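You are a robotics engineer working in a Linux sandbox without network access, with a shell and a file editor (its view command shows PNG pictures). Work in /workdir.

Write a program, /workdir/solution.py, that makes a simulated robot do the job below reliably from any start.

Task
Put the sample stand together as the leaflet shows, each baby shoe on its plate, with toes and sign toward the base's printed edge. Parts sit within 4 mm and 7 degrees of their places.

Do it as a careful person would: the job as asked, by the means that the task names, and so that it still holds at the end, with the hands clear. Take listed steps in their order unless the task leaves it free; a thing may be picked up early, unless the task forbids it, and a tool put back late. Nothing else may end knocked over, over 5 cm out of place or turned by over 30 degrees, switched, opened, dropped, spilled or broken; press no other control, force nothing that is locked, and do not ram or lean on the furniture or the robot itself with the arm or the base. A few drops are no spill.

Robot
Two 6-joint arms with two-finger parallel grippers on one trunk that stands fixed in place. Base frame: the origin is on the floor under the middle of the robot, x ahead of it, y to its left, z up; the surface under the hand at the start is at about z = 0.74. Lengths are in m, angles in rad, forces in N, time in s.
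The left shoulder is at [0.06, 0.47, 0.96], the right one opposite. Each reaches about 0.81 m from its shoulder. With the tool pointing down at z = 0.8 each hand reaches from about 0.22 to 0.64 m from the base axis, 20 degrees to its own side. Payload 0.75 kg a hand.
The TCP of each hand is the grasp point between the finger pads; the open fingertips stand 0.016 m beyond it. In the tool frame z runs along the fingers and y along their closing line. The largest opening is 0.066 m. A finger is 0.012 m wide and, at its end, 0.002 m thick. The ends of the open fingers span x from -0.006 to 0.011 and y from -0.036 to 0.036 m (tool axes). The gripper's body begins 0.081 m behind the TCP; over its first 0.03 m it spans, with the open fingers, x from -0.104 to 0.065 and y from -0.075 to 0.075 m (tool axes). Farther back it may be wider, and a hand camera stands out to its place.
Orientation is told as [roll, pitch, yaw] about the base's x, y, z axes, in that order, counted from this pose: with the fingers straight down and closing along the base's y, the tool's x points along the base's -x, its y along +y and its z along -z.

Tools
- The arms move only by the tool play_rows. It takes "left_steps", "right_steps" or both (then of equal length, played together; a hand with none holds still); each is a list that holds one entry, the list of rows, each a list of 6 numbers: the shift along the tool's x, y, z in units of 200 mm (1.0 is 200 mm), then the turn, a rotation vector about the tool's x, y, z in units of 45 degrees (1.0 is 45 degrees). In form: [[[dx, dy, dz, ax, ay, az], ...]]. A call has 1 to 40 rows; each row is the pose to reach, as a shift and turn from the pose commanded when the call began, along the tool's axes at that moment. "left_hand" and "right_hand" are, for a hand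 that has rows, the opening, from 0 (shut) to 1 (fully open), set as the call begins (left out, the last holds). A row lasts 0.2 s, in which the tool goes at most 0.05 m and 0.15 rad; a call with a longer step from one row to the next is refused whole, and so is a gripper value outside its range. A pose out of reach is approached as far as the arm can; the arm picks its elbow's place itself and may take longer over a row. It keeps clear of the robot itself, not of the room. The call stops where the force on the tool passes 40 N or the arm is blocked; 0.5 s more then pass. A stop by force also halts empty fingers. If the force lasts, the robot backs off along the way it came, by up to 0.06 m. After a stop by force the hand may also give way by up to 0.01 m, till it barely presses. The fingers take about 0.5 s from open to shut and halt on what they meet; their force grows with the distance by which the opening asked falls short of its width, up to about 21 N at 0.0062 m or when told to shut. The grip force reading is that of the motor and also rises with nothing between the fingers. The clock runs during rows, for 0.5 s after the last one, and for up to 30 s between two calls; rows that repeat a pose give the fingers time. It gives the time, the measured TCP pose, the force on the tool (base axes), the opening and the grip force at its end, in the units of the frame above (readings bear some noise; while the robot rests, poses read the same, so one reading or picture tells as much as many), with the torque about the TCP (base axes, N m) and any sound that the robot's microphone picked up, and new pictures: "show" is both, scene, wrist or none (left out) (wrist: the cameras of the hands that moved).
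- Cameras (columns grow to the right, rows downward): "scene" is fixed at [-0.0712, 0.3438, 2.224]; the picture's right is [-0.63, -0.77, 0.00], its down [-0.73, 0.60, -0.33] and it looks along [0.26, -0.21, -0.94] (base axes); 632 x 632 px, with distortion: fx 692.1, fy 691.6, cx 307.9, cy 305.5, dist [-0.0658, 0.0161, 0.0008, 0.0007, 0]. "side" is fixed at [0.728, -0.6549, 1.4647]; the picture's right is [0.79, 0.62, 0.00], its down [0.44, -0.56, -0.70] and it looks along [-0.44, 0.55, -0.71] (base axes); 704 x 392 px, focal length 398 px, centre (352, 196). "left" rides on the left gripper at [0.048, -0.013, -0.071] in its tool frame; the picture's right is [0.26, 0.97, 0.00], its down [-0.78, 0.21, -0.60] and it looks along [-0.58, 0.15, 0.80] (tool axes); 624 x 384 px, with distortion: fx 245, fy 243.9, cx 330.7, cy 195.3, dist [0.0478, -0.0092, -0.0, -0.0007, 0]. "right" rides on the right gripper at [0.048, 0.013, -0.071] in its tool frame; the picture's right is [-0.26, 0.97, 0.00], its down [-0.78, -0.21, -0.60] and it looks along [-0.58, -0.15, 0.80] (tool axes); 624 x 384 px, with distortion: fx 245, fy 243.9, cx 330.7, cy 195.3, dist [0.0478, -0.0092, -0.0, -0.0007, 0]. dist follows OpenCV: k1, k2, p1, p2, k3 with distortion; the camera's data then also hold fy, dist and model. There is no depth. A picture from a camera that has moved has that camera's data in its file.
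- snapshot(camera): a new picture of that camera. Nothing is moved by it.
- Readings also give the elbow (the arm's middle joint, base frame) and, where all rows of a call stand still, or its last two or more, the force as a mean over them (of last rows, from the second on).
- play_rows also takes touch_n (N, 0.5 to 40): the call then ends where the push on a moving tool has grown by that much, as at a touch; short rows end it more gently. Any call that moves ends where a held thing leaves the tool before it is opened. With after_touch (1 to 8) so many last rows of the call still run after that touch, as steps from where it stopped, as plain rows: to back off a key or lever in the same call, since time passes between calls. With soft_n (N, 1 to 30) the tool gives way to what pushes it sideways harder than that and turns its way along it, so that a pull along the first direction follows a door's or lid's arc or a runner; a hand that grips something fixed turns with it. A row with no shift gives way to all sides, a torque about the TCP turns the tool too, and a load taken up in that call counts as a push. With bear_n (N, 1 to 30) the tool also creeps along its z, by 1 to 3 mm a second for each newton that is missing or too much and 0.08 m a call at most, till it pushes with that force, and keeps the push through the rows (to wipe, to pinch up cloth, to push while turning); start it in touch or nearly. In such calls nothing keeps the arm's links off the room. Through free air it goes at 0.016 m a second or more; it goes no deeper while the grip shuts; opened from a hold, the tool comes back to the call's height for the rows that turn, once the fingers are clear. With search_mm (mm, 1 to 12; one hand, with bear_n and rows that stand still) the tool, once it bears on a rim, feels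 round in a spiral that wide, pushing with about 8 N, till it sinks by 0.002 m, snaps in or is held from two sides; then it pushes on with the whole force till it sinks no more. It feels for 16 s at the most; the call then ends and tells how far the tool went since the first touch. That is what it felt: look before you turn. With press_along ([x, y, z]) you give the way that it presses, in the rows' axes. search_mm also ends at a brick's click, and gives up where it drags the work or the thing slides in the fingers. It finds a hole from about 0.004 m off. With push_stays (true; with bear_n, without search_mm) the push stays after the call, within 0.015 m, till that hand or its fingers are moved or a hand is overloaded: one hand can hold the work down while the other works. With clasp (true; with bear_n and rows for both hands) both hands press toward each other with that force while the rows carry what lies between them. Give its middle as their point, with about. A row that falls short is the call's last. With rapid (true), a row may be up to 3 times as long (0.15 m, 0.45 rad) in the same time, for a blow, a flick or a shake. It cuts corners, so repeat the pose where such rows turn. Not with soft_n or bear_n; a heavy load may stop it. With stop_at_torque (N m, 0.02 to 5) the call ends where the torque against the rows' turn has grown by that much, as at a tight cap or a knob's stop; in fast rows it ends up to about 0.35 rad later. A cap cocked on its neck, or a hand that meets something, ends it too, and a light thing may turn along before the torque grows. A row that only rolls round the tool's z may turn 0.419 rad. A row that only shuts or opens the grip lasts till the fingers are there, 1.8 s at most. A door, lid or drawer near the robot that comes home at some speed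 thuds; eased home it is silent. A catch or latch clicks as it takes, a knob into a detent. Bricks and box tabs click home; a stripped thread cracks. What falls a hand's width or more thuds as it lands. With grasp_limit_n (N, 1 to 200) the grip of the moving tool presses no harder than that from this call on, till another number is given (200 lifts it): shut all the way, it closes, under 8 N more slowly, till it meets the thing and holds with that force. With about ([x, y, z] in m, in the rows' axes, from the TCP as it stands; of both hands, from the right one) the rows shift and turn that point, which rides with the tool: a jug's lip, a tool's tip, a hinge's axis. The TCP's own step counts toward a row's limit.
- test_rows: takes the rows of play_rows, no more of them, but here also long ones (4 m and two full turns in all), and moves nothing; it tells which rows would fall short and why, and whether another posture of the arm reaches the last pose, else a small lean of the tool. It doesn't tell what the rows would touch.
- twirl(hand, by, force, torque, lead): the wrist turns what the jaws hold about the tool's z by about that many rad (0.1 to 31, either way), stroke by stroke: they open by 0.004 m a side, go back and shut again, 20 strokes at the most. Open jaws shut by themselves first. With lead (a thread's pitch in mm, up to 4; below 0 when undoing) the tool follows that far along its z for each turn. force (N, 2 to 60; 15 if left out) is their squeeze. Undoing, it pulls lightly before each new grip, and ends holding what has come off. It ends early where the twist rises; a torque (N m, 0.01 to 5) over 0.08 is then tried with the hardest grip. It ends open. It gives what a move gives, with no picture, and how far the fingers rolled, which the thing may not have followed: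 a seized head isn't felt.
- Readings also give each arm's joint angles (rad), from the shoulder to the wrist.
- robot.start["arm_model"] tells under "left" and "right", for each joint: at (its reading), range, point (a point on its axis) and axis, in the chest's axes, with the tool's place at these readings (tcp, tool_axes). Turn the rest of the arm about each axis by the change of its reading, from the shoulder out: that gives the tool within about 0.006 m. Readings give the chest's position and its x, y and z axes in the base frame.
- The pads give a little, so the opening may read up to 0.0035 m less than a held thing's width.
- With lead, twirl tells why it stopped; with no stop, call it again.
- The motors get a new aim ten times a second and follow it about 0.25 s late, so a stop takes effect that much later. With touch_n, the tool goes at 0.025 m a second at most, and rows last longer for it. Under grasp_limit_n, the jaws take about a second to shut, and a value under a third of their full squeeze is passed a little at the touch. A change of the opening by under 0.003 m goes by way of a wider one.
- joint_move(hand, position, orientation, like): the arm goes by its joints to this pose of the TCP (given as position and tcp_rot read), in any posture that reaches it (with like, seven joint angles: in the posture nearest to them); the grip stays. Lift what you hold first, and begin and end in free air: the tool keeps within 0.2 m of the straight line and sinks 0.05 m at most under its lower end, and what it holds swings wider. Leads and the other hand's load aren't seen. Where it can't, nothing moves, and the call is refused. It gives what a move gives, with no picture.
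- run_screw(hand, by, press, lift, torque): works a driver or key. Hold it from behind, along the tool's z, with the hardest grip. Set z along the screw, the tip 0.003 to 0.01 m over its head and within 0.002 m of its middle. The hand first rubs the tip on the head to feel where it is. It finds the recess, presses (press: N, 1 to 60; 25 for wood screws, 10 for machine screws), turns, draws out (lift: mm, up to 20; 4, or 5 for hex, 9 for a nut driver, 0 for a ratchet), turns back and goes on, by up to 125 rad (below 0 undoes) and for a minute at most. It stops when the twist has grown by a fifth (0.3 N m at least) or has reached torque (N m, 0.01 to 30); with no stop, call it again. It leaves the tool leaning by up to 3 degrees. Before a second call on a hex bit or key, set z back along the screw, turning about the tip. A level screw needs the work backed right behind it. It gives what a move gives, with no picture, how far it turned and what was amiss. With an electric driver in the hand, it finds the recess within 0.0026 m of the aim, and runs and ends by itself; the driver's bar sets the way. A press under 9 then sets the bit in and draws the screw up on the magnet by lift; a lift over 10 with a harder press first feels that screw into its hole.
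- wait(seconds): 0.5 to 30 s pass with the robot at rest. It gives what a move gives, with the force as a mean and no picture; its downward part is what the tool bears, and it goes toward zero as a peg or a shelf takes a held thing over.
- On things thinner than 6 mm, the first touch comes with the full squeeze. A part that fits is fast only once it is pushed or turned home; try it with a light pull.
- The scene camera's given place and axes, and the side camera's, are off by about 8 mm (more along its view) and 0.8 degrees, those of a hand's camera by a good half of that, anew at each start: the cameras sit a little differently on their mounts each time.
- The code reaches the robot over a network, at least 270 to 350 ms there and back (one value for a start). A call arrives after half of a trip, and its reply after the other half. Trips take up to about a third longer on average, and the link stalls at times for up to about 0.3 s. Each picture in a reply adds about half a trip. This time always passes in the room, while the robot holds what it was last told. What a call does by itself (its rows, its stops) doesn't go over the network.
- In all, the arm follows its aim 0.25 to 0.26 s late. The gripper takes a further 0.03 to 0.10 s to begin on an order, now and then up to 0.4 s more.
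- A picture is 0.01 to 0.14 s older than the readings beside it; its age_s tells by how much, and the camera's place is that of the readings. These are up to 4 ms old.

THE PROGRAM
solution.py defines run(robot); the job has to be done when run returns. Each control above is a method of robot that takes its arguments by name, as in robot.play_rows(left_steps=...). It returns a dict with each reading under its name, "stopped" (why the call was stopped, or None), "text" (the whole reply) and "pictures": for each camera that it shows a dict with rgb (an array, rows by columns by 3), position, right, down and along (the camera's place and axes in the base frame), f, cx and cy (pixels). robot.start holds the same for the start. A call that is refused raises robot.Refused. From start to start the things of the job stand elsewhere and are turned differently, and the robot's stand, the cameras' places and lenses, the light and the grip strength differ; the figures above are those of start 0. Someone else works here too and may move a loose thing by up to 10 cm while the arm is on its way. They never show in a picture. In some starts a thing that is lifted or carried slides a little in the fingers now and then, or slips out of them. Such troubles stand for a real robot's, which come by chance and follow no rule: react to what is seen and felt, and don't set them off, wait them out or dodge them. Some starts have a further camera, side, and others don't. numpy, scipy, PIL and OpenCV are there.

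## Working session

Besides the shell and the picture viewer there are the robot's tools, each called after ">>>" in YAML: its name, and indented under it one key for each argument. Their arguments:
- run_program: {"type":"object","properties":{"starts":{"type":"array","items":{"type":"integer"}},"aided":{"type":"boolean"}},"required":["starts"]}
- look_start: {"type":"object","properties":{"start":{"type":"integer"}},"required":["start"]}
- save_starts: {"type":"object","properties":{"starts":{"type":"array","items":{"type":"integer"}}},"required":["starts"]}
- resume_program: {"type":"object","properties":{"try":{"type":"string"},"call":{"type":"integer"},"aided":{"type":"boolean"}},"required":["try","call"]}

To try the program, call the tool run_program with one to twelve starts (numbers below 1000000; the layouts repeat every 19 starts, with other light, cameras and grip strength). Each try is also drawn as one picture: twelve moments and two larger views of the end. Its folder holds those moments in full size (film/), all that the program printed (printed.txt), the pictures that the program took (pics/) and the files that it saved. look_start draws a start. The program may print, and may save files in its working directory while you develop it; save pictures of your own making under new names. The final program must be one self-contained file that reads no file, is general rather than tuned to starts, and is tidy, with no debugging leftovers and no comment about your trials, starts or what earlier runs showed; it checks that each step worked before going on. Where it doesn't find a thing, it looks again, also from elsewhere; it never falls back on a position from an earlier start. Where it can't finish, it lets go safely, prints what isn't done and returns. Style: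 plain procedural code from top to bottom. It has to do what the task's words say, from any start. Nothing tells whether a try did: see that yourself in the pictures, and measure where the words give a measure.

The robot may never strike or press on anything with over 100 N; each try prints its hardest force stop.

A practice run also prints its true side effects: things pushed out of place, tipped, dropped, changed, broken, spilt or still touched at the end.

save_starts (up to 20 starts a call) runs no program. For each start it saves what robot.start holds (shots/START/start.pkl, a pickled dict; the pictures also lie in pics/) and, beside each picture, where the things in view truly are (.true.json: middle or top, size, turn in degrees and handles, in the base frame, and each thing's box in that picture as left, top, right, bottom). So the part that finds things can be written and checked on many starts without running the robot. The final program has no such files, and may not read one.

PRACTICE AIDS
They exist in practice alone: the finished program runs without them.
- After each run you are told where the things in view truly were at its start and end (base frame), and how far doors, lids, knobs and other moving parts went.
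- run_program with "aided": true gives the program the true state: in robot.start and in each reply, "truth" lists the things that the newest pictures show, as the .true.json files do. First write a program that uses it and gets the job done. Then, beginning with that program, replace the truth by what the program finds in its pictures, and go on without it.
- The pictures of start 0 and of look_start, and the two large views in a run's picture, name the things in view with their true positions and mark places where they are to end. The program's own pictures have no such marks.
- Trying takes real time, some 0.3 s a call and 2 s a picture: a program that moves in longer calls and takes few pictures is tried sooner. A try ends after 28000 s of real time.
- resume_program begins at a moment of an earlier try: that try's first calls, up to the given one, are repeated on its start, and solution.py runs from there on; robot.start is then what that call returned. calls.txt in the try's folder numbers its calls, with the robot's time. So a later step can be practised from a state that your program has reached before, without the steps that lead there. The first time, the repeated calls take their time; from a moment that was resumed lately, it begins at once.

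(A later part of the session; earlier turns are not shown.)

```bash
cd /workdir; cat src/i_plan.py; cat src/h_look.py
```

```text
# ---------------------------------------------------------------- what goes where

PLATE_POSTS = {"low plate": "short post", "middle plate": "medium post", "high plate": "long post"}
SHOE_PLATES = {"yellow shoe": "low plate", "pink shoe": "middle plate", "blue shoe": "high plate"}
STEPS = [list(POST_LENGTH), ["sign post"], list(PLATE_POSTS), list(SHOE_PLATES), ["sign"]]


def seat_of(name):
    """The thing that a part is placed against when the stand is done, and the part's pose in it."""
    base, to_print = WORLD.things["base"], turn(Z, np.pi)
    if name in HOLES:
        return base, shift(*HOLES[name], HOLE_FLOOR)
    if name in PLATE_POSTS:
        post = PLATE_POSTS[name]
        return base, shift(*HOLES[post], HOLE_FLOOR + POST_LENGTH[post] - SOCKET_DEPTH) @ to_print
    if name == "sign":
        post = WORLD.things["sign post"]
        return post, shift(z=SLOT_FLOOR) @ (np.eye(4) if relative(post, base)[0, 0] > 0 else to_print)
    return WORLD.things[SHOE_PLATES[name]], shift(y=0.0007, z=PLATE_TOP)


def symmetries(kind):
    if kind in POST_LENGTH:
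        spins = turn(Z, np.arange(4) * np.pi / 2)
        return np.vstack([spins, spins @ shift(z=POST_LENGTH[kind]) @ turn(X, np.pi)])
    return turn(Z, np.arange(2 if kind == "sign post" else 1) * np.pi)


def goals_of(name):
    host, seat = seat_of(name)
    return where(host) @ seat @ symmetries(WORLD.things[name].kind)


# ---------------------------------------------------------------- grips

PINCH = np.array([0.003, 0, 0.008])
PITCHES = np.radians([*range(-70, 71, 10), *range(90, 271, 20)])
SLANT_PITCHES = np.radians([-30, -10, 10, 25, 40, 45, 50, 55, 60, 65, 70])
LIFT, HOVER = 0.04, 0.05


def slants(swings, rolls):
    return [(a * s, b * r) for a in swings for b in rolls for s in {1, -1 if a else 1} for r in {1, -1 if b else 1}]


def grip_spots(kind):
    """The opening to come with, and rows of point, heading, width, cost and slants (swing and roll, degrees)."""
    across, square, any_way = np.pi / 2, [(0, 0)], slants((0, 15, 30, 45), (0,))
    if kind in POST_LENGTH:
        return 0.036, [((0, 0, POST_LENGTH[kind] - down), heading, POST, cost, ways) for heading in (0, across)
                       for down, cost, ways in ((0.016, 0, square), (0.005, 1.0, any_way))]
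    if kind == "sign post":
        return 0.036, [((0, 0, z), heading, POST, cost, ways) for heading in (0, across)
                       for z, cost, ways in ((0.1, 0, square), (0.135, 0.15, any_way), (0.168, 0.5, square))]
    if kind == "plate":
        return OPENING, [((0, -0.012, 0.0165), across, 0.051, 0, slants((0, 10), (0, 8))),
                         ((0, -0.026, 0.0165), across, 0.05, 0.3, slants((0, 15), (0, 8))),
                         ((0, -0.046, 0.0185), across, 0.05, 1.0, slants((0, 15, 30), (0, 11)))]
    if kind == "sign":
        return 0.03, [((x, 0, 0.052), 0, 0.005, (x / 0.06) ** 2, slants((0, 8, 16), (0, 7, 14)) if abs(x) > 0.03 else square)
                      for x in (-0.062, -0.04, -0.02, 0, 0.02, 0.04, 0.062)]
    return OPENING, [((0, -0.026, 0.032), across, 0.044, 0, slants((0, 15), (0, 12))),
                     ((0, -0.04, 0.032), across, 0.043, 0.3, slants((0, 25), (0, 12))),
                     ((0, 0.032, 0.017), across, 0.054, 1.5, square),
                     ((0, 0.036, 0.021), across, 0.04, 0, slants((0,), (90,)))]


def hand_gaps(shape, hands, width):
    """For hand poses in a shape's frame: the gap from each of the hand's balls to the shape."""
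    balls = hand_balls(width)
    centres = apply(hands, balls[:, :3])
    return np.min([(centres @ p[:, :3].T + p[:, 3]).max(-1) for p in shape.planes], 0) - balls[:, 3]


def backed_off(hands, distance):
    return hands @ shift(z=-distance)


def stand_off(shape, hands, opening):
    """How far back along its fingers a hand is well clear of the shape."""
    distances = np.arange(0.04, 0.131, 0.015)
    clear = np.array([hand_gaps(shape, backed_off(hands, d), opening).min(-1) > 0.016 for d in distances])
    return np.where(clear.any(0), distances[clear.argmax(0)], np.inf)


def make_grips(kind):
    """Poses of the hand in a part's frame: to come at, and once it holds.

    A slanted grip only serves to bring an awkward part to a better spot, except on the sign,
    which the fingers turn square.
    """
    shape, (opening, spots), rows = SHAPES[kind], grip_spots(kind), []
    for point, heading, width, cost, ways in spots:
        for (swing, roll), flip in [(way, flip) for way in np.radians(ways) for flip in (0, np.pi)]:
            slanted = bool(swing or roll)
            pitches = SLANT_PITCHES if slanted else PITCHES
            spot, lean = shift(*point) @ turn(Z, heading + flip), turn(Y, -pitches) @ TOOL_DOWN @ shift(*-PINCH)
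            hands = spot @ turn(Z, swing) @ turn(X, roll) @ lean
            held, rough = (spot @ lean, False) if kind == "sign" else (hands, slanted)
            shut = hand_gaps(shape, held, width + 0.008 * rough)
            fits = (shut.min(-1) > -0.0025) & (shut[:, -len(BODY_BALLS):].min(-1) > 0.004)
            fits &= np.min([hand_gaps(shape, backed_off(hands, d), opening).min(-1) for d in (0, 0.02, 0.04)], 0) > 0.001
            backs = stand_off(shape, hands, opening)
            # The camera has to see a post's foot, so there the hand should lean to the camera's side.
            blind = np.minimum(pitches - 0.35, 0) / 0.6 if "post" in kind else np.minimum(pitches, 0) / 1.5
            costs = cost + np.minimum(blind**2, 3) + 0.3 * np.minimum(np.abs(pitches - 0.3), 1.5) ** 2
            slant = slanted + 2 * abs(swing) + 5 * abs(roll)
            rows += [(hands[k], held[k], width, costs[k], slant, rough, backs[k]) for k in np.flatnonzero(fits & (backs < 1))]
    if "post" in kind:
        # A post that has fallen is taken with the very tips of the fingers.
        rows += [(backed_off(hand, 0.006), backed_off(held, 0.006), width, cost, 1, rough, back)
                 for hand, held, width, cost, slant, rough, back in rows if not slant and abs(hand[2, 2]) < 0.8]
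    if kind in POST_LENGTH:
        over = symmetries(kind)[-1]
        rows += [(over @ hand, over @ held, *rest) for hand, held, *rest in rows]
    hand, held, width, cost, slant, rough, back = map(np.array, zip(*rows))
    return Bag(hand=hand, held=held, width=width, cost=cost, slant=slant, rough=rough, back=back,
               index=np.arange(len(rows)), opening=opening)


def some_grips(grips, chosen):
    return Bag(**{key: value if key == "opening" else value[chosen] for key, value in vars(grips).items()})


# ---------------------------------------------------------------- planning carries


def grip_costs(arm, places, grips, blocks, lift=LIFT, least=0.003, coming=False, fine=False):
    """For each place of a part and each grip: how awkward it is for the arm to come, hold and lift.

    For fine work the elbow should be well bent: a stretched arm moves in jerks.
    """
    hands = places[:, None] @ (grips.hand if coming else grips.held)
    cost = np.full(hands.shape[:2], np.inf)
    near = joint_room(solve(arm.side, hands)) > 0.012
    hands, back = hands[near], np.broadcast_to(grips.back, near.shape)[near]
    q = solve(arm.side, np.array([hands, backed_off(hands, back / 2), backed_off(hands, back), shift(z=lift) @ hands]))
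    room = np.where(np.abs(q - q[0]).max((0, 2), initial=0) < 1, joint_room(q).min(0), -1)
    gaps = np.where(room > 0, 0.06, -1)
    if blocks and (room > 0).any():
        gaps[room > 0] = clearance(*robot_balls(arm.side, q[:, room > 0], grips.opening), blocks).min(0)
    awkward = 2 * np.maximum(1 - room / 0.33, 0) ** 2 + 2 * np.maximum(1 - gaps / 0.016, 0) ** 2
    awkward += 3 * fine * np.maximum(1 - bend_of(q[0]) / 0.6, 0) ** 2
    cost[near] = np.where(gaps > least, awkward, np.inf)
    return cost


def table_places(part, blocks):
    """Free poses for a part, upright, among the spots where things stood at first."""
    dice, count = np.random.default_rng(part.troubles), 2500
    hull = ConvexHull(WORLD.table_spots).equations
    spots = dice.uniform(WORLD.table_spots.min(0), WORLD.table_spots.max(0), (count, 2))
    places, balls = shift(*spots.T, TABLE) @ turn(Z, dice.uniform(-np.pi, np.pi, count)), skin(part.shape)
    free = clearance(apply(places, balls[:, :3]), balls[:, 3], blocks, table=False) > 0.018
    free &= (spots @ hull[:, :2].T + hull[:, 2]).max(1) < 0.01
    far = np.linalg.norm(spots - (0.3, 0.45 if middle(part)[1] > 0.2 else 0.0), axis=1) + dice.uniform(0, 0.3, count)
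    return places[free][np.argsort(far[free])[:140]]


def air_places(part):
    dice, count = np.random.default_rng(part.troubles), 600
    spots = dice.uniform((0.3, -0.15, 0.93), (0.48, 0.1, 1.08), (count, 3))
    tilts = Rotation.from_rotvec(dice.normal(0, 1, (count, 3)) * dice.choice([0.25, 1.2], (count, 1))).as_matrix()
    return pose(tilts, spots) @ turn(Z, dice.uniform(-np.pi, np.pi, count))


def sharing_costs(grips, air):
    """For a hand's grip and the other hand's: how awkward it is to pass the part from one to the other."""
    fingers = [(3, side * (grips.opening * 500 + y), z, r) for side in (-1, 1)
               for y, z, r in ((2, 10, 7), (6, -4, 11), (12, -25, 17), (18, -60, 27))]
    balls = np.vstack([np.array(fingers) / 1000, BODY_BALLS])
    centres = apply(grips.held, balls[:, :3])
    gaps = np.array([ball_gaps(c, balls[:, 3], centres, balls[:, 3]) for c in centres])
    both = np.full(gaps.shape, np.inf)
    for left, right in zip(*air):
        both = np.minimum(both, left[:, None] + right)
    costs = 4 + 3 * np.maximum(1 - gaps / 0.025, 0) + grips.cost / 2
    return np.where((gaps > 0.008) & (grips.slant == 0), costs, np.inf) + np.array([both, both.T])


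def passing_place(part, giver, grips, aloft, blocks):
    """The best of these poses in the air for passing a part from the first grip to the second."""
    costs = sum(grip_costs(arm, aloft, some_grips(grips, [k]), blocks, 0, 0.025)[:, 0]
                for k, arm in enumerate((giver, other_arm(giver))))
    balls = skin(part.shape)
    costs[clearance(apply(aloft, balls[:, :3]), balls[:, 3], blocks) < 0.035] = np.inf
    return aloft[np.argmin(costs - aloft[:, 2, 2] / 2 + 3 * aloft[:, 2, 3])] if costs.min() < np.inf else None


def failure_costs(part, what, grips):
    """For each arm and grip: the added cost of having failed at this step with a like grip."""
    costs = np.zeros((2, len(grips.cost)))
    for failed, side, hand in part.failures:
        costs[SIDES.index(side)] += 2 * (failed == what) * (np.abs(grips.hand - hand).max((1, 2)) < 0.2)
    return costs


def next_step(part, goals):
    """The first step of the cheapest way to bring a part to one of these poses.

    The step is "pick" (with grip), or with the part in hand "seat" (at the goal with this
    index), "put" (at a place on the table) or "pass" (at a place, to the other hand's grip).
    It is None if there is no way.
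    """
    grips, blocks, arms = WORLD.grips[part.kind], obstacles(part), list(WORLD.arms.values())
    holder = holder_of(part)
    if holder:
        grips = some_grips(grips, np.r_[part.grip.index, np.flatnonzero(grips.slant == 0)])
        grips.held[0] = inverse(part.local)
        start = np.full((2, len(grips.cost)), np.inf)
        start[SIDES.index(holder.side), 0] = 0
    else:
        start = np.array([grip_costs(arm, where(part)[None], grips, blocks, coming=True)[0] for arm in arms])
        start += grips.cost + grips.slant + failure_costs(part, "pick", grips)
        chosen = np.union1d(np.flatnonzero(grips.slant == 0), np.argsort(start)[:, :25])
        grips, start = some_grips(grips, chosen), start[:, chosen]
    seat = np.array([grip_costs(arm, goals, grips, blocks, HOVER, fine=True) for arm in arms])
    seat += np.where(grips.rough, np.inf, grips.cost) + failure_costs(part, "seat", grips)[:, None]
    options = [seat.min(1)]
    if (start + options[0]).min() > (5 if holder else 3.5) and start.min() < np.inf:
        places, aloft = table_places(part, blocks) if part.kind != "sign" else goals[:0], air_places(part)
        put = np.array([grip_costs(arm, places, grips, blocks) for arm in arms]) + grips.cost / 2
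        shared = sharing_costs(grips, [grip_costs(arm, aloft, grips, None, 0) for arm in arms])
        for _ in range(3):
            rest = np.min(options, 0)
            onward = (put + (rest + grips.slant)[:, None]).min((0, 2), initial=np.inf)
            by_table = put + onward[:, None] + 2 + (part.kind == "sign post") + part.puts
            by_hand = shared + rest[::-1, None]
            options = [options[0], by_table.min(1, initial=np.inf), by_hand.min(2)]
    total = start + np.array(options)
    way, side, index = np.unravel_index(total.argmin(), total.shape)
    step = Bag(what=("seat", "put", "pass")[way] if holder else "pick", arm=arms[side], cost=total.min())
    if step.cost == np.inf:
        step.what = None
    elif step.what == "pick":
        step.grip = some_grips(grips, index)
    elif step.what == "seat":
        step.index = seat[side, :, 0].argmin()
    elif step.what == "put":
        step.place = places[by_table[side, :, 0].argmin()]
    else:
        for taken in np.argsort(by_hand[side, 0])[:12]:
            step.grip, step.place = some_grips(grips, taken), passing_place(part, holder, some_grips(grips, [0, taken]), aloft, blocks)
            if step.place is not None and by_hand[side, 0, taken] < np.inf:
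                return step
        step.what = None
    return step


def easiest(names):
    """Of the parts that a step leaves free in their order, the one to do next, and its first step."""
    things = WORLD.things
    pairs = [(name, names[0] if name in PLATE_POSTS else name) for name in names]
    best = None
    for rank, (name, role) in enumerate(pairs):
        step = next_step(things[name], goals_of(role))
        worth = step.cost + 0.7 * rank * (name in SHOE_PLATES)
        if best is None or worth < best[0]:
            best = worth, name, role, step
        if worth < 1.5:
            break
    _, name, role, step = best
    # The plates are all alike: whichever is easiest goes on the lowest free post.
    things[name], things[role] = things[role], things[name]
    things[name].name, things[role].name = name, role
    return things[role], step
# ---------------------------------------------------------------- looking


def take_view(arm, reply=None):
    return make_view(arm.camera, (reply or WORLD.robot.snapshot(camera=arm.side))["pictures"][arm.side])


def scene_view():
    return make_view(WORLD.cameras["scene"], WORLD.robot.snapshot(camera="scene")["pictures"]["scene"])


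def look(arm, reply=None, skip=None):
    """Take a picture with a hand's camera, and the other's if that watches; measure all that is near."""
    views = ([take_view(other_arm(arm))] if arm.watched else []) + [take_view(arm, reply)]
    eye = where(arm.camera)[:3, 3]
    for thing in sorted(WORLD.things.values(), key=lambda t: np.linalg.norm(middle(t) - eye) - (t.kind == "base")):
        thing.seen = None
        if thing.known and thing is not skip and thing.kind != "block":
            track_all(views, thing)
            thing.misses = 0 if thing.seen else thing.misses + (thing.seen is False)
            if thing.kind == "base" and thing.sightings == len(views) == 1:
                balance_white(views[0], thing)
    return views


def shows(arm, tcp, points, width):
    """For hand poses and points in the room: whether the camera would see them, and from how far."""
    seen = apply(inverse(tcp @ arm.camera.local), points)
    clear = in_frame(arm.camera, seen, 8)
    clear[clear] = enter_fingers(arm.camera.local, width, seen[clear], 0.002) > 1
    return clear, np.linalg.norm(seen, axis=-1)


def unblocked(arm, tcp, points, subjects):
    """Whether neither the other arm nor a thing hides these points, which lie on the subjects."""
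    eye, other = (tcp @ arm.camera.local)[:3, 3], other_arm(arm)
    rays = points - eye
    behind = enter_balls(*robot_balls(other.side, true_joints(other), other.width), eye, unit(rays))
    return (behind > np.linalg.norm(rays, axis=1)) & (enter_things(blockers_of(*subjects), eye, rays) > 1)


def choose_viewpoint(arm, points, distances, worth, subjects, judge):
    """A posture from which the camera sees as many of the points as it can; None if there is none.

    judge gives a factor for each posture and its line of sight.
    """
    count = 3000
    worth = np.broadcast_to(worth, len(points)) / np.broadcast_to(worth, len(points)).sum()
    targets = points[RANDOM.choice(len(points), count, p=worth)]
    tcp = turn(Z, RANDOM.uniform(-np.pi, np.pi, count)) @ turn(Y, RANDOM.normal(0.1, 0.5, count))
    tcp = tcp @ turn(X, RANDOM.normal(0, 0.3, count)) @ TOOL_DOWN
    sight = (tcp @ arm.camera.local)[:, :3, :3] @ unit(np.array([0, -0.35, 1]))
    tcp[:, :3, 3] = targets - sight * RANDOM.uniform(*distances, (count, 1)) - tcp[:, :3, :3] @ arm.camera.local[:3, 3]
    q = solve(arm.side, tcp)
    keep = np.flatnonzero((joint_room(q) > 0.1) & (sight[:, 2] < -0.3))[:250]
    if len(keep):
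        keep = keep[free_room(arm, q[keep], arm.width, obstacles()) > 0.035]
    if not len(keep):
        return None
    q, tcp = q[keep], tcp[keep]
    clear, distance = shows(arm, tcp, points, arm.width)
    value = clear * worth * np.minimum(1, distances[1] / distance) ** 3
    value *= ((1 - 0.04 * np.abs(q - true_joints(arm)).max(1)) * judge(q, sight[keep]))[:, None]
    best = np.argsort(-value.sum(1))[:40]
    value = np.array([value[k] @ unblocked(arm, tcp[k], points, subjects) for k in best])
    return q[best[value.argmax()]] if value.max() > 0 else None


def look_at(arm, points, distances, earlier, worth=1.0, subjects=()):
    """Look at points from another side than in the earlier views. Gives the new views."""
    eyes = np.reshape([view.eye[:3, 3] for view in earlier], (-1, 1, 3))

    def novelty(q, sight):
        gaps = np.linalg.norm((forward(arm.side, q) @ arm.camera.local)[:, :3, 3] - eyes, axis=-1)
        return np.prod(1 - 0.6 * np.exp(-(gaps / distances[0] * 1.5) ** 2), 0)

    q = choose_viewpoint(arm, points, distances, worth, subjects, novelty)
    return [] if q is None else look(arm, travel(arm, q, show="wrist", rest=3))


def edge_points(thing, count=60):
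    return apply(where(thing), thing.shape.edges[::len(thing.shape.edges) // count + 1, :3])


def watch(arm, part, seated, mate):
    """Bring the other hand's camera to where it sees a held part and its mate, across the fingers."""
    watcher, hand = other_arm(arm), seated @ inverse(part.local)
    ahead, radii = robot_balls(arm.side, solve(arm.side, np.array([hand, hand @ shift(z=-0.1)])), OPENING, load_of(arm))

    def judge(q, sight):
        balls = robot_balls(watcher.side, q, watcher.width)
        gaps = np.min([ball_gaps(*balls, centres, radii) for centres in ahead], 0)
        return (gaps > 0.055) * (0.3 + np.abs(sight @ hand[:3, 1]))

    groups = [apply(seated @ inverse(where(part)), edge_points(part)), edge_points(mate, 120)]
    worth = [np.exp(-np.linalg.norm(points - seated[:3, 3], axis=1) / 0.06) for points in groups]
    worth = np.concatenate([share / share.sum() for share in worth])
    q = choose_viewpoint(watcher, np.vstack(groups), (0.17, 0.26), worth, (part, mate), judge)
    if q is None:
        q = choose_viewpoint(watcher, np.vstack(groups), (0.26, 0.38), worth, (part, mate), judge)
    if q is not None and plan_travel(watcher, q, watcher.width) is not None:
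        travel(watcher, q, rest=3)
        arm.watched = True


def table_points(area, step=0.04):
    return np.stack(np.meshgrid(*[np.arange(low, high, step) for low, high in area.T], [TABLE + 0.02]), -1).reshape(-1, 3)


def survey(area, count, arms, distances=(0.25, 0.42)):
    """Pictures that between them cover an area of the table."""
    points, views = table_points(area), []
    worth = np.ones(len(points))
    for arm in arms:
        reach = np.hypot(*(points - SHOULDER[arm.side])[:, :2].T)
        for _ in range(count):
            views += look_at(arm, points, distances, views, worth * np.where(reach < 0.8, 1, 0.02))
            clear, distance = shows(arm, where(arm), points, arm.width)
            worth *= 1 - 0.7 * clear * np.minimum(1, distances[1] / distance) ** 3
        if len(arms) > 1:
            park(arm)
    return views


def get_ready(robot):
    """Set up the filter, learn how each camera sits on its hand, and park the arms."""
    WORLD.robot, WORLD.cov, WORLD.nodes = robot, np.zeros((0, 0)), []
    WORLD.arms, WORLD.cameras, WORLD.things = {}, {}, {}
    # Till things are found, the hands stay above the tallest part and, farther out, the leaflet.
    WORLD.unknown = [(np.array([[(x, -1, 0), (2, y, z)]]), UPRIGHT) for x, y, z in ((0.2, 1.2, 0.93), (0.6, 0.3, 1.01))]
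    for side in SIDES:
        arm = WORLD.arms[side] = add_arm(side, solve(side, read_pose(robot.start, side)))
        arm.camera, arm.lag = add_camera(side, robot.start["pictures"][side], arm), JOINT_LAG.copy()
        arm.width, arm.near, arm.watched = robot.start[side + "_grip_width"], False, False
    for side, arm in WORLD.arms.items():
        get_in_step(arm)
        inward = unit((SHOULDER[side] - where(arm)[:3, 3]) * (1, 1, 0)) * 0.06
        glide(arm, [shift(*inward[:2], max(1.06 - where(arm)[2, 3], 0)) @ where(arm)], 0.03)
        good = 0
        for k, opening in enumerate((0.035, OPENING) * 3):
            posture = PARKED[side] + (0, 0.3, -0.2, 0, -0.2 * (k // 2), 0.3 * (k // 2))
            good += track_fingers(arm, travel(arm, posture, opening, show="wrist", rest=5)["pictures"][side])
            if good >= 2 and opening == OPENING:
                break
        else:
            raise Trouble(f"the {side} camera doesn't show the fingers")


def find_everything():
    """Look the table over till every thing is found."""
    base, leaflet = add_thing("base", "base"), add_thing("leaflet", "leaflet")
    for name in ["sign", "block", *SHOE_PLATES, *PLATE_POSTS, "sign post", "rack", "long post", "medium post", "short post"]:
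        add_thing(name, "plate" if name in PLATE_POSTS else name)
    wanted = [thing for thing in WORLD.things.values() if thing.kind not in ("block", "leaflet")]
    arms, posts, views = list(WORLD.arms.values()), [WORLD.things[name] for name in POST_LENGTH], []
    add_camera("scene", WORLD.robot.start["pictures"]["scene"], None)
    for attempt in range(4):
        views += survey(TABLE_AREA + [(0.04, 0.1), (-0.08, -0.08)], 3 if attempt else 5, arms)
        if not base.known:
            guess_white(views)
        if not base.known and locate(base, views):
            for arm in arms:
                views += look_over(arm, base, 2)
                park(arm)
            for view in best_views(views, base.shape, where(base), len(views)):
                if track_in([view], base) > 0.3:
                    balance_white(view, base)
        if base.known and not leaflet.known:
            view = scene_view()
            if track(view, base):
                balance_white(view, base)
            if locate_leaflet(leaflet, view):
                track_in(best_views(views, leaflet.shape, where(leaflet), 3), leaflet)
        for post in posts if not all(post.known for post in posts) else ():
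            post.known = False
        for thing in wanted:
            if base.known and not thing.known and locate(thing, views):
                track_in(best_views(views, thing.shape, where(thing), 6)[3:], thing)
                place_block(thing)
        if all(thing.known or (thing.kind == "rack" and attempt) for thing in wanted):
            break
    else:
        raise Trouble("not found: " + ", ".join(thing.name for thing in wanted if not thing.known))
    look_closer(posts + [WORLD.things["sign post"]], views)
    WORLD.unknown = [] if leaflet.known else WORLD.unknown[1:]
    WORLD.table_spots = np.array([middle(thing)[:2] for thing in wanted if thing.known])


def around(point, reach):
    return np.clip([point[:2] - reach, point[:2] + reach], *TABLE_AREA)


def nearest_arms(point):
    return sorted(WORLD.arms.values(), key=lambda arm: np.linalg.norm(SHOULDER[arm.side] - point))


def look_closer(posts, views):
    """Thin posts are easily misjudged from afar: look at each from two sides, and find it anew."""
    for post in posts:
        arm = nearest_arms(middle(post))[0]
        make_way(arm)
        views = views + look_over(arm, post, 2, (0.2, 0.3))
    tell_posts_apart(views)
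    locate(WORLD.things["rack"], views)
    for post in posts:
        locate(post, views, around(middle(post), 0.045))


def riders_of(thing):
    return [t for t in WORLD.things.values() if t is not thing and rides_on(t, thing)]


def find_again(thing, fallen=False):
    """Search for a thing that isn't where it was: round about there first, then farther and farther."""
    near, views, blind, arms = middle(thing)[:2], [], WORLD.unknown, nearest_arms(middle(thing))
    top = max(apply(where(t), t.shape.corners)[:, 2].max() for t in [thing] + riders_of(thing))
    for reach, count, lookers in ((0.13, 2, 1), (0.2, 3, 1), (0.35, 3, 2), (1.5, 5, 2)):
        area = around(near, reach)
        WORLD.unknown = blind + [(np.array([[(*near - 0.12, 0), (*near + 0.12, TABLE + 0.08 if fallen else top)]]), UPRIGHT)]
        try:
            make_way(arms[0])
            views += survey(area, count, arms[:lookers], (0.17, 0.3) if reach < 0.3 else (0.25, 0.42))
        finally:
            WORLD.unknown = blind
        views += [scene_view()] if lookers > 1 else []
        if locate(thing, views, area, fallen or reach > 0.15):
            place_block(thing)
            return True
    return False


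def park(arm):
    arm.watched = other_arm(arm).watched = False
    if np.abs(true_joints(arm) - PARKED[arm.side]).max() > 0.1:
        travel(arm, PARKED[arm.side])


def make_way(arm):
    park(other_arm(arm))


def look_over(arm, thing, count, distances=(0.2, 0.4)):
    views = []
    for _ in range(count):
        views += look_at(arm, edge_points(thing), distances, views, subjects=(thing,))
    return views


def place_block(sign):
    """The block that the sign stands in is right under it."""
    if sign.kind == "sign" and where(sign)[2, 2] > 0.95 and where(sign)[2, 3] < TABLE + 0.015:
        block = WORLD.things["block"]
        block.local, block.known = shift(z=TABLE - where(sign)[2, 3]) @ where(sign), True
```

```bash
cd /workdir; cat src/e_find.py; cat src/g_room.py
```

```text
# ---------------------------------------------------------------- finding things

TABLE_AREA = np.array([(0.19, -0.62), (0.93, 1.0)])
UPRIGHT = np.eye(4)
STANDS_AT = {"sign": 0.006}
# The directions, in its own axes, that may point down once a part has fallen.
FALLS_ON = {"post": [(0, -1, 0)], "plate": [(0, 0.05, 1)], "sign": [(0, 1, 0)],
            "shoe": [(1, -0.08, 0), (-1, -0.08, 0), (0.4, 0.5, 0.77), (-0.4, 0.5, 0.77)]}


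def rests_of(kind):
    """How a thing may rest: first as it stands at the start, then fallen, on the table or on the base."""
    lying = []
    for down in FALLS_ON.get(kind.split()[-1], ()):
        rest = pose(Rotation.align_vectors([-Z], [down])[0].as_matrix())
        corners = apply(rest, SHAPES[kind].corners)
        lying.append(shift(*-(corners.min(0) + corners.max(0))[:2] / 2, -corners[:, 2].min()) @ rest)
    return [shift(z=STANDS_AT.get(kind, 0))] + lying + [shift(z=BASE_TOP) @ rest for rest in [UPRIGHT] + lying if lying]


def add_thing(name, kind):
    thing = WORLD.things[name] = add_node(name, None, np.eye(4), spread(1e-3, 1e-3))
    thing.kind, thing.shape, thing.known, thing.placed, thing.seen = kind, SHAPES[kind], False, False, None
    thing.troubles, thing.puts, thing.misses, thing.sightings, thing.failures = 0, 0, 0, 0, []
    return thing


def middle(thing):
    return apply(where(thing), (thing.shape.low + thing.shape.high)[None] / 2)[0]


def known_depths(view, eye, colour):
    """For each pixel, how far one sees past the known things; nowhere past those of this colour."""
    rays = view.camera.rays @ eye[:3, :3].T
    depth = np.full(len(rays), 9.0)
    for thing in WORLD.things.values():
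        if thing.known and thing.kind != "leaflet":
            carried = view.camera.parent and rides_on(thing, view.camera.parent)
            frame = inverse(eye @ relative(thing, view.camera) if carried else where(thing))
            bounds = np.array([(thing.shape.low, thing.shape.high)])
            start, ways = apply(frame, eye[None, :3, 3])[0], rays @ frame[:3, :3].T
            near = np.flatnonzero(enter_boxes(bounds, start, ways, 0.003) < 9)
            enter = enter_boxes(thing.shape.boxes, start, ways[near], 0.003)
            depth[near] = np.minimum(depth[near], np.where((enter < 9) & (thing.shape.colour == colour), 0, enter))
    return cv2.resize(depth.reshape(view.camera.grid).astype(np.float32), None, fx=COARSE, fy=COARSE)


def colour_evidence(views, colour):
    return [(view, view_pose(view), likeness(smooth(view) ** (1 / GAMMA), view.camera, colour).astype(np.float32),
             known_depths(view, view_pose(view), colour)) for view in views]


def colour_layer(evidence, points):
    """How far the views agree that these points have the colour."""
    total, weight = 0.003, 0.01
    for view, eye, like, depth in evidence:
        seen = apply(inverse(eye), points)
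        pixels, distance = project(view.camera, seen), np.linalg.norm(seen, axis=-1)
        clear = (seen[..., 2] > 0.03) & (pixels > 1).all(-1) & (pixels < view.camera.size - 2).all(-1)
        clear &= (sample(view.hidden, pixels) < 0.1) & (sample(depth, pixels) > distance - 0.006)
        share = clear * np.minimum(1, (0.3 / distance) ** 2)
        total, weight = total + share * sample(like, pixels), weight + share
    return (total / weight).astype(np.float32)


def likely_places(shape, rest, evidence, area, count):
    """Poses at which a shape, resting like this on the table, best fills a patch of its colour."""
    corners = apply(rest, shape.corners)
    radius, foot, top = np.hypot(*corners[:, :2].T).max(), max(corners[:, 2].min(), 0), corners[:, 2].max()
    cell = 0.008 if radius > 0.15 else 0.004
    xs, ys = [np.arange(low - radius - 0.02, high + radius + 0.02, cell) for low, high in area.T]
    half = int(radius / cell) + 5
    heights = list(foot + (top - foot) * np.array([0.1, 0.37, 0.63, 0.9] if top - foot > 0.04 else [0.7]))
    heights += [top + 0.015] * int(top - foot > 0.04)
    layers = [colour_layer(evidence, np.stack(np.meshgrid(xs, ys, [TABLE + z]), -1)[:, :, 0]) for z in heights]
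    patch = np.stack(np.meshgrid(*[np.arange(-half, half + 1) * cell] * 2, [0.0]), -1)[:, :, 0]
    cuts = []
    for z in heights:
        local = apply(inverse(rest), patch + Z * min(z, top - 0.003))
        inside = np.min([(local @ p[:, :3].T + p[:, 3]).max(-1) for p in shape.planes], 0) < cell / 2
        cuts.append(inside.astype(np.float32))
    yaws, scores = np.arange(0, 360, 10 if radius > 0.03 else 30), []
    for yaw in yaws:
        spin, score = cv2.getRotationMatrix2D((half, half), -float(yaw), 1), 0
        for z, layer, cut in zip(heights, layers, cuts):
            inside = cv2.warpAffine(cut, spin, cut.shape)
            ring = cv2.dilate(inside, np.ones((9, 9))) - cv2.dilate(inside, np.ones((3, 3)))
            kernel = -inside / (inside.sum() + 1e-6) / 2 if z > top else inside / (inside.sum() + 1e-6) - ring / (ring.sum() + 1e-6)
            score = score + cv2.filter2D(layer, -1, kernel)
        scores.append(score / min(len(heights), 4))
    scores = np.array(scores)
    scores[:, (ys < area[0, 1]) | (ys > area[1, 1])] = scores[:, :, (xs < area[0, 0]) | (xs > area[1, 0])] = 0
    places, gap = [], int(np.clip(radius * 0.4, 0.02, 0.06) / cell)
    for _ in range(count):
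        k, row, column = np.unravel_index(scores.argmax(), scores.shape)
        if scores[k, row, column] < 0.12:
            break
        places.append((scores[k, row, column], shift(xs[column], ys[row], TABLE) @ turn(Z, np.radians(yaws[k])), rest))
        scores[:, max(row - gap, 0):row + gap + 1, max(column - gap, 0):column + gap + 1] = 0
    return places


def remember():
    return WORLD.cov.copy(), [(n, n.parent, (n.error if n.side else n.local).copy(), n.side and n.q) for n in WORLD.nodes]


def recall(memory):
    WORLD.cov = memory[0].copy()
    for node, parent, value, q in memory[1]:
        node.parent = parent
        if node.side:
            node.error, node.q = value.copy(), q
        else:
            node.local = value.copy()


def track_in(views, thing):
    """Measure a thing in earlier views. Gives how well it fits them, from 0 to 1."""
    now = {arm.side: arm.q for arm in WORLD.arms.values()}
    fitted, size = 0.0, 4.0
    for view in views:
        if view.camera.parent:
            set_joints(view.camera.parent, view.q)
        seen = track(view, thing)
        if seen is not None:
            share = min(thing.fit.size, 40)
            fitted, size = fitted + share * thing.fit.support * (1 if seen else 0.5), size + share
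    for side, q in now.items():
        set_joints(WORLD.arms[side], q)
    return fitted / size


def best_views(views, shape, place, count):
    """The views that show most of a shape at this place, and from different sides."""
    worth, sides, chosen = [], [], []
    for view in views:
        placed = inverse(view_pose(view)) @ place
        points = apply(placed, shape.edges[::7, :3])
        clear = in_frame(view.camera, points) & (sample(view.hidden, project(view.camera, points)[None])[0] < 0.1)
        worth.append(clear.mean() ** 2 / np.linalg.norm(points.mean(0)))
        sides.append(unit(inverse(placed)[:3, 3]))
    worth = np.where(np.array(worth) > 0.15, worth, 0)
    while len(chosen) < count and worth.any():
        best = worth.argmax()
        chosen.append(views[best])
        worth *= 1 - 0.5 * np.exp(-np.sum((sides - sides[best]) ** 2, 1) / 0.2)
        worth[best] = 0
    return chosen


def face_sign(sign, views):
    """Turn the sign round if its purple face shows on the side taken for its back."""
    grid, front = np.array([(x, 0, z) for x in np.linspace(-0.065, 0.065, 9) for z in np.linspace(0.02, 0.064, 5)]), 0
    for view in views:
        placed = inverse(view_pose(view)) @ where(sign)
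        pixels = project(view.camera, apply(placed, grid))[None]
        clear = in_frame(view.camera, apply(placed, grid)) & (sample(view.hidden, pixels)[0] < 0.1)
        like = likeness(sample(view.rgb, pixels)[0].astype(np.float32), view.camera, "sign")
        eye = inverse(placed)[:3, 3] - grid.mean(0)
        front -= (like - 0.3) @ clear * eye[1] / np.linalg.norm(eye) ** 3
    if front < 0:
        change = np.eye(len(WORLD.cov))
        change[sign.at, sign.at] = adjoint(turn(Z, np.pi))
        sign.local, WORLD.cov = sign.local @ turn(Z, np.pi), change @ WORLD.cov @ change.T


def locate(thing, views, area=TABLE_AREA, fallen=False):
    """Search views for a thing and take in the best place that holds up. False if none does."""
    was_known, thing.known = thing.known, False
    evidence, rests = colour_evidence(views, thing.shape.colour), rests_of(thing.kind)[:None if fallen else 1]
    places = [p for rest in rests for p in likely_places(thing.shape, rest, evidence, area, 3)]
    places = sorted(places, key=lambda p: -p[0])[:2 + len(rests)]
    before, best = remember(), (NEEDED_SUPPORT[thing.shape.colour] + 0.08, None)
    for score, spot, rest in places:
        chosen, upright = best_views(views, thing.shape, spot @ rest, 3), rest[2, 2] > 0.99
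        guesses = shift(np.arange(-3, 4) * 0.013) if thing.kind == "rack" else turn(Z, (0, np.pi))
        if upright and "post" in thing.kind:
            guesses = turn(Z, np.radians(range(0, 180 if thing.kind == "sign post" else 90, 30)))
        for guess in guesses:
            relocate(thing, None, spot @ guess @ rest, spread(0, 0))
            lean, height = (0.002, 0.004 if thing.kind in POST_LENGTH else 0.0003) if upright else (0.12, 0.005)
            swing, slide = 0.15 if "post" in thing.kind else 0.08, 0.012 if thing.kind == "base" else 0.005
            loosen(thing, spread((lean, lean, swing), (slide, slide, height)), inverse(rest))
            support = track_in(chosen, thing) + 0.3 * (score - places[0][0])
            if support > best[0]:
                best = support, remember()
            recall(before)
    thing.support, thing.known = best[0], was_known or bool(best[1])
    if best[1]:
        recall(best[1])
        thing.misses = 0
        if thing.kind == "sign":
            face_sign(thing, views)
    return bool(best[1])


def tell_posts_apart(views):
    """The posts differ in length alone: name each by the length that fits it best."""
    names, before, fits = list(POST_LENGTH), remember(), np.zeros((3, 3))
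    posts = [WORLD.things[name] for name in names]
    for i, post in enumerate(posts):
        chosen = best_views(views, SHAPES["long post"], where(post), 4)
        for j, name in enumerate(names):
            post.shape = SHAPES[name]
            relocate(post, None, shift(z=TABLE + 0.002 - post.local[2, 3]) @ post.local, spread((0.002, 0.002, 0.1), 0.003))
            fits[i, j] = track_in(chosen, post)
            recall(before)
        post.shape = SHAPES[post.kind]
    for post, j in zip(posts, linear_sum_assignment(-fits)[1]):
        post.name, post.kind, post.shape = names[j], names[j], SHAPES[names[j]]
        WORLD.things[post.name] = post


def track_all(views, thing):
    """Measure a thing in the views just taken, and note whether it is there. Gives how well it fits."""
    verdicts, support = [], 0
    for view in views:
        if np.linalg.norm(middle(thing) - where(view.camera)[:3, 3]) < (0.6 if thing.kind == "base" else 0.42):
            verdicts.append(track(view, thing))
            if verdicts[-1]:
                support += thing.fit.firmness if holder_of(thing) else thing.fit.support
    thing.sightings = verdicts.count(True)
    thing.seen = True if thing.sightings else False if False in verdicts else None
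    return support


def track_afresh(views, thing, guesses, sigmas, about=UPRIGHT, loyalty=0.0):
    """Measure a thing that may have moved, from several guesses at its pose in its parent.

    With loyalty, it is taken not to have moved unless a guess fits better by that much, nor to
    have moved far unless that fits better again.
    """
    before, best, trials = remember(), (0, None), [(guess, sigmas, -loyalty / 2) for guess in guesses]
    if loyalty:
        trials += [(thing.local, share * sigmas, bonus * loyalty) for share, bonus in ((0, 1), (1, 0), (3, -2))]
    for (guess, looseness, bonus), first in product(trials, range(len(views))):
        thing.local = guess
        loosen(thing, looseness, about)
        support = track_all(views[first:] + views[:first], thing)
        if support and support + bonus > best[0]:
            best = support + bonus, remember(), thing.fit, thing.sightings
        recall(before)
    if best[1]:
        recall(best[1])
        thing.fit, thing.sightings, thing.seen, thing.misses = *best[2:], True, 0
    return bool(best[1])


def locate_leaflet(leaflet, view):
    """Find the leaning sheet in the scene picture: it is the patch with dark print on white."""
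    grey = view.rgb.astype(np.float32).mean(2)
    paper = cv2.morphologyEx(grey, cv2.MORPH_CLOSE, np.ones((7, 7)))
    ink = cv2.GaussianBlur((grey < 0.8 * paper).astype(np.float32), (0, 0), 4)
    clear = view.hidden < 0.1
    bright = np.clip(paper / np.percentile(paper[clear & (ink > 0.1)], 85) * 4 - 2.8, 0, 1)
    like = np.where(clear, cv2.GaussianBlur(bright * (0.35 + np.minimum(ink * 8, 0.65)), (0, 0), 1.5), 0.3).astype(np.float32)
    grid = np.array([(x, y, 0) for x in np.linspace(-1.1, 1.1, 12) for y in np.linspace(-1.14, 1.14, 9)])
    inside = np.abs(grid).max(1) < 1
    points, weight = apply(SHEET, grid * (0.21, 0.1485, 0) + (0, 0.1485, 0)), np.where(inside, 1 / inside.sum(), -0.7 / (~inside).sum())
    centre, span = np.array([0.7, 0.2, -np.pi / 2]), np.array([0.3, 0.9, 0.8])
    for batches in (15, 2, 1, 1):
        x, y, yaw = (centre + span * RANDOM.uniform(-1, 1, (2000 * batches, 3))).T
        places = shift(x, y, TABLE) @ turn(Z, yaw)
        scores = np.concatenate([sample(like, project(view.camera, apply(inverse(view.eye) @ some, points))) @ weight
                                 for some in np.split(places, batches)])
        centre, span = np.array([x, y, yaw])[:, scores.argmax()], np.minimum(span / 2, (0.05, 0.05, 0.2))
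    leaflet.support = scores.max()
    if scores.max() > 0.3:
        relocate(leaflet, None, places[scores.argmax()], spread((0.005, 0.002, 0.05), (0.02, 0.02, 0.001)))
        leaflet.known = True
        track(view, leaflet)
    return leaflet.known
# ---------------------------------------------------------------- keeping clear

# Rows of z, radius, y and the xs of balls that fill one finger of the shut hand (mm).
FINGER_BALLS = np.array([(x, y, z, r) for z, r, y, xs in [
    (13.5, 2, 1.6, (0.3, 3.5, 6.8)), (7, 3, 3.3, (-1.7, 2.8, 7.3)), (-1, 4.2, 5.4, (-3.5, 2, 7.7)),
    (-10, 6, 8.2, (-5, 1.4, 7.8)), (-22, 8.2, 11.6, (-7.5, 8)), (-37, 11, 16, (-10, 8.5)),
    (-54, 12, 18, (-16, -1, 13)), (-72, 12, 19, (-21, -6, 9))] for x in xs]) / 1000
BODY_BALLS = np.array([(0, y, -106, 27) for y in (-50, -17, 17, 50)] + [
    (52, 10, -86, 25), (52, -10, -86, 25), (-78, 10, -110, 33), (-78, -10, -110, 33), (-45, 0, -118, 32),
    (35, 0, -115, 30), (0, 0, -145, 42), (0, 0, -195, 45)]) / 1000
PARKED = {"left": np.array([0.25, -0.5, 1.9, 0, 1.3, 0]), "right": np.array([-0.25, -0.5, 1.9, 0, 1.3, 0])}


def hand_balls(width):
    finger = FINGER_BALLS + (0, width / 2, 0, 0)
    return np.vstack([finger, finger * (1, -1, 1, 1), BODY_BALLS])


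def skin(shape):
    """Small balls on a shape's edges."""
    points = shape.edges[:, :3]
    points = points[np.unique(np.floor(points / 0.012), axis=0, return_index=True)[1]]
    return np.c_[points, np.full(len(points), 0.002)]


def robot_balls(side, q, width, load=None):
    """Centres (one set for each posture) and radii of balls that cover an arm and its load."""
    balls = hand_balls(width) if load is None else np.vstack([hand_balls(width), load])
    centres, radii = arm_balls(side, q)
    return np.concatenate([apply(forward(side, q), balls[:, :3]), centres[..., 2:13, :]], -2), np.r_[balls[:, 3], radii[2:13]]


def load_of(arm):
    held = [t for t in WORLD.things.values() if t.parent is arm]
    return np.c_[apply(held[0].local, skin(held[0].shape)[:, :3]), skin(held[0].shape)[:, 3]] if held else None


def obstacles(*left_out):
    """Boxes, with their frames, of the furniture and of all that is known and not in a hand."""
    found = [(PEDESTAL, np.eye(4))] + WORLD.unknown
    for thing in WORLD.things.values():
        if thing.known and not chain(thing)[-1].side and not any(thing is t for t in left_out):
            found.append((LEAFLET_STEPS if thing.kind == "leaflet" else thing.shape.boxes, where(thing)))
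    return found


LEAFLET_STEPS = np.array([[(-0.216, -0.1 + 0.135 * k / 9, 0), (0.216, 0.2, 0.27 * (k + 1) / 9)] for k in range(9)])


def box_gaps(points, boxes):
    beyond = np.maximum(boxes[:, 0] - points[..., None, :], points[..., None, :] - boxes[:, 1])
    return (np.linalg.norm(np.maximum(beyond, 0), axis=-1) + np.minimum(beyond.max(-1), 0)).min(-1)


def clearance(centres, radii, blocks, table=True):
    """For each set of balls, the least gap to the blocks and the table, up to 0.06 m."""
    gaps = np.minimum(centres[..., 2] - radii - TABLE if table else 1 + 0 * centres[..., 2], 0.06)
    radii = np.broadcast_to(radii, gaps.shape)
    for boxes, frame in blocks:
        bounds = apply(frame, box(*np.array([boxes[:, 0].min(0), boxes[:, 1].max(0)]).T))
        near = centres[..., 2] - radii < bounds[:, 2].max() + 0.06
        for axis in (0, 1):
            near &= np.abs(centres[..., axis] - bounds[:, axis].mean()) - radii < np.ptp(bounds[:, axis]) / 2 + 0.06
        if near.any():
            gaps[near] = np.minimum(gaps[near], box_gaps(apply(inverse(frame), centres[near]), boxes) - radii[near])
    return gaps.min(-1)


def ball_gaps(centres, radii, others, other_radii):
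    square = (centres**2).sum(-1)[..., None] + (others**2).sum(-1)[..., None, :] - 2 * centres @ np.swapaxes(others, -1, -2)
    return (np.sqrt(np.maximum(square, 0)) - radii[:, None] - other_radii).min((-1, -2))


def other_arm(arm):
    return WORLD.arms[SIDES[arm.side == "left"]]


def free_room(arm, q, width, blocks):
    """The clearance of an arm, with its load, in these postures."""
    other = other_arm(arm)
    centres, radii = robot_balls(arm.side, q, width, load_of(arm))
    theirs = robot_balls(other.side, true_joints(other), other.width, load_of(other))
    gaps = clearance(centres, radii, blocks)
    if np.linalg.norm(centres[:, 0] - theirs[0][0], axis=-1).min() < 0.45:
        gaps = np.minimum(gaps, ball_gaps(centres, radii, *theirs))
    return gaps


def travel_length(side, a, b):
    ends = robot_balls(side, np.array([a, b]), 0.03)[0]
    return np.linalg.norm(ends[0] - ends[1], axis=-1).max() + 0.06 * np.abs(a - b).max()


def between(side, a, b, step):
    return np.linspace(a, b, int(travel_length(side, a, b) / step) + 2)[1:]


def plan_travel(arm, goal, width):
    """Postures to pass through on a clear way to the goal; it keeps wide of things where it can."""
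    start, blocks = true_joints(arm), obstacles()
    ends = forward(arm.side, np.array([start, goal]))
    stops = [start, goal]
    for end in ends:
        inward = unit((SHOULDER[arm.side] - end[:3, 3]) * (1, 1, 0))
        stops += [solve(arm.side, pose(position=inward * back + Z * up) @ end)
                  for back, up in ((0, 0.04), (0, 0.09), (0.03, 0.15), (0.06, 0.22), (0.12, 0.28), (0.08, 0.06))]
        stops += [solve(arm.side, end @ shift(z=-back)) for back in (0.05, 0.12)]
    for share in np.linspace(0, 1, 5):
        mean = start + (goal - start) * share
        stops += [np.r_[mean[0], lift, bend, 0, 1.3, mean[5]] for lift, bend in ((-0.3, 1.8), (0.1, 1.3), (-0.6, 1.9))]
    stops = np.array(stops)
    room = free_room(arm, stops, width, blocks)
    usable = np.r_[True, True, (room[2:] > 0.008) & (joint_room(stops[2:]) > 0)]
    stops, room = stops[usable], room[usable]
    balls = robot_balls(arm.side, stops, width)[0][:, ::4]
    cost = np.linalg.norm(balls[:, None] - balls, axis=-1).max(-1) + 0.06 * np.abs(stops[:, None] - stops).max(-1) + 0.03
    checked = set()
    while True:
        total, before = dijkstra(np.where(np.isfinite(cost), cost, 0), indices=1, return_predecessors=True)
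        if not np.isfinite(total[0]):
            return None
        route = [0]
        while route[-1] != 1:
            route.append(before[route[-1]])
        legs = [leg for leg in zip(route, route[1:]) if frozenset(leg) not in checked]
        if not legs:
            return stops[route]
        for i, j in legs:
            checked.add(frozenset((i, j)))
            way = between(arm.side, stops[i], stops[j], 0.012)
            gaps = free_room(arm, way, width, blocks)
            gone = np.linspace(0, 1, len(way) + 1)[1:] * len(way) * 0.012
            least = np.minimum(np.minimum(room[i] - 0.002 + 0.1 * gone, room[j] - 0.002 + 0.1 * (gone[-1] - gone)), 0.012)
            cost[i, j] = cost[j, i] = np.inf if (gaps < least).any() else cost[i, j] + 0.15 * np.sum((1 - gaps / 0.06) ** 2)


def travel(arm, goal, opening=None, **options):
    """Take the hand to a pose, or the arm to a posture, by a clear way."""
    goal = solve(arm.side, goal) if goal.ndim == 2 else goal
    route = plan_travel(arm, goal, max(arm.width, opening or 0))
    if route is None or joint_room(goal) < -0.12:
        raise Trouble(f"no clear way for the {arm.name}")
    path = [q for a, b in zip(route, route[1:]) for q in between(arm.side, a, b, 0.04)]
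    if len(path) > 1:
        path = [(route[0] * 2 + path[0]) / 3] + path[:-1] + [(path[-2] + 2 * path[-1]) / 3, path[-1]]
    return follow(arm, path, opening, **options)
```

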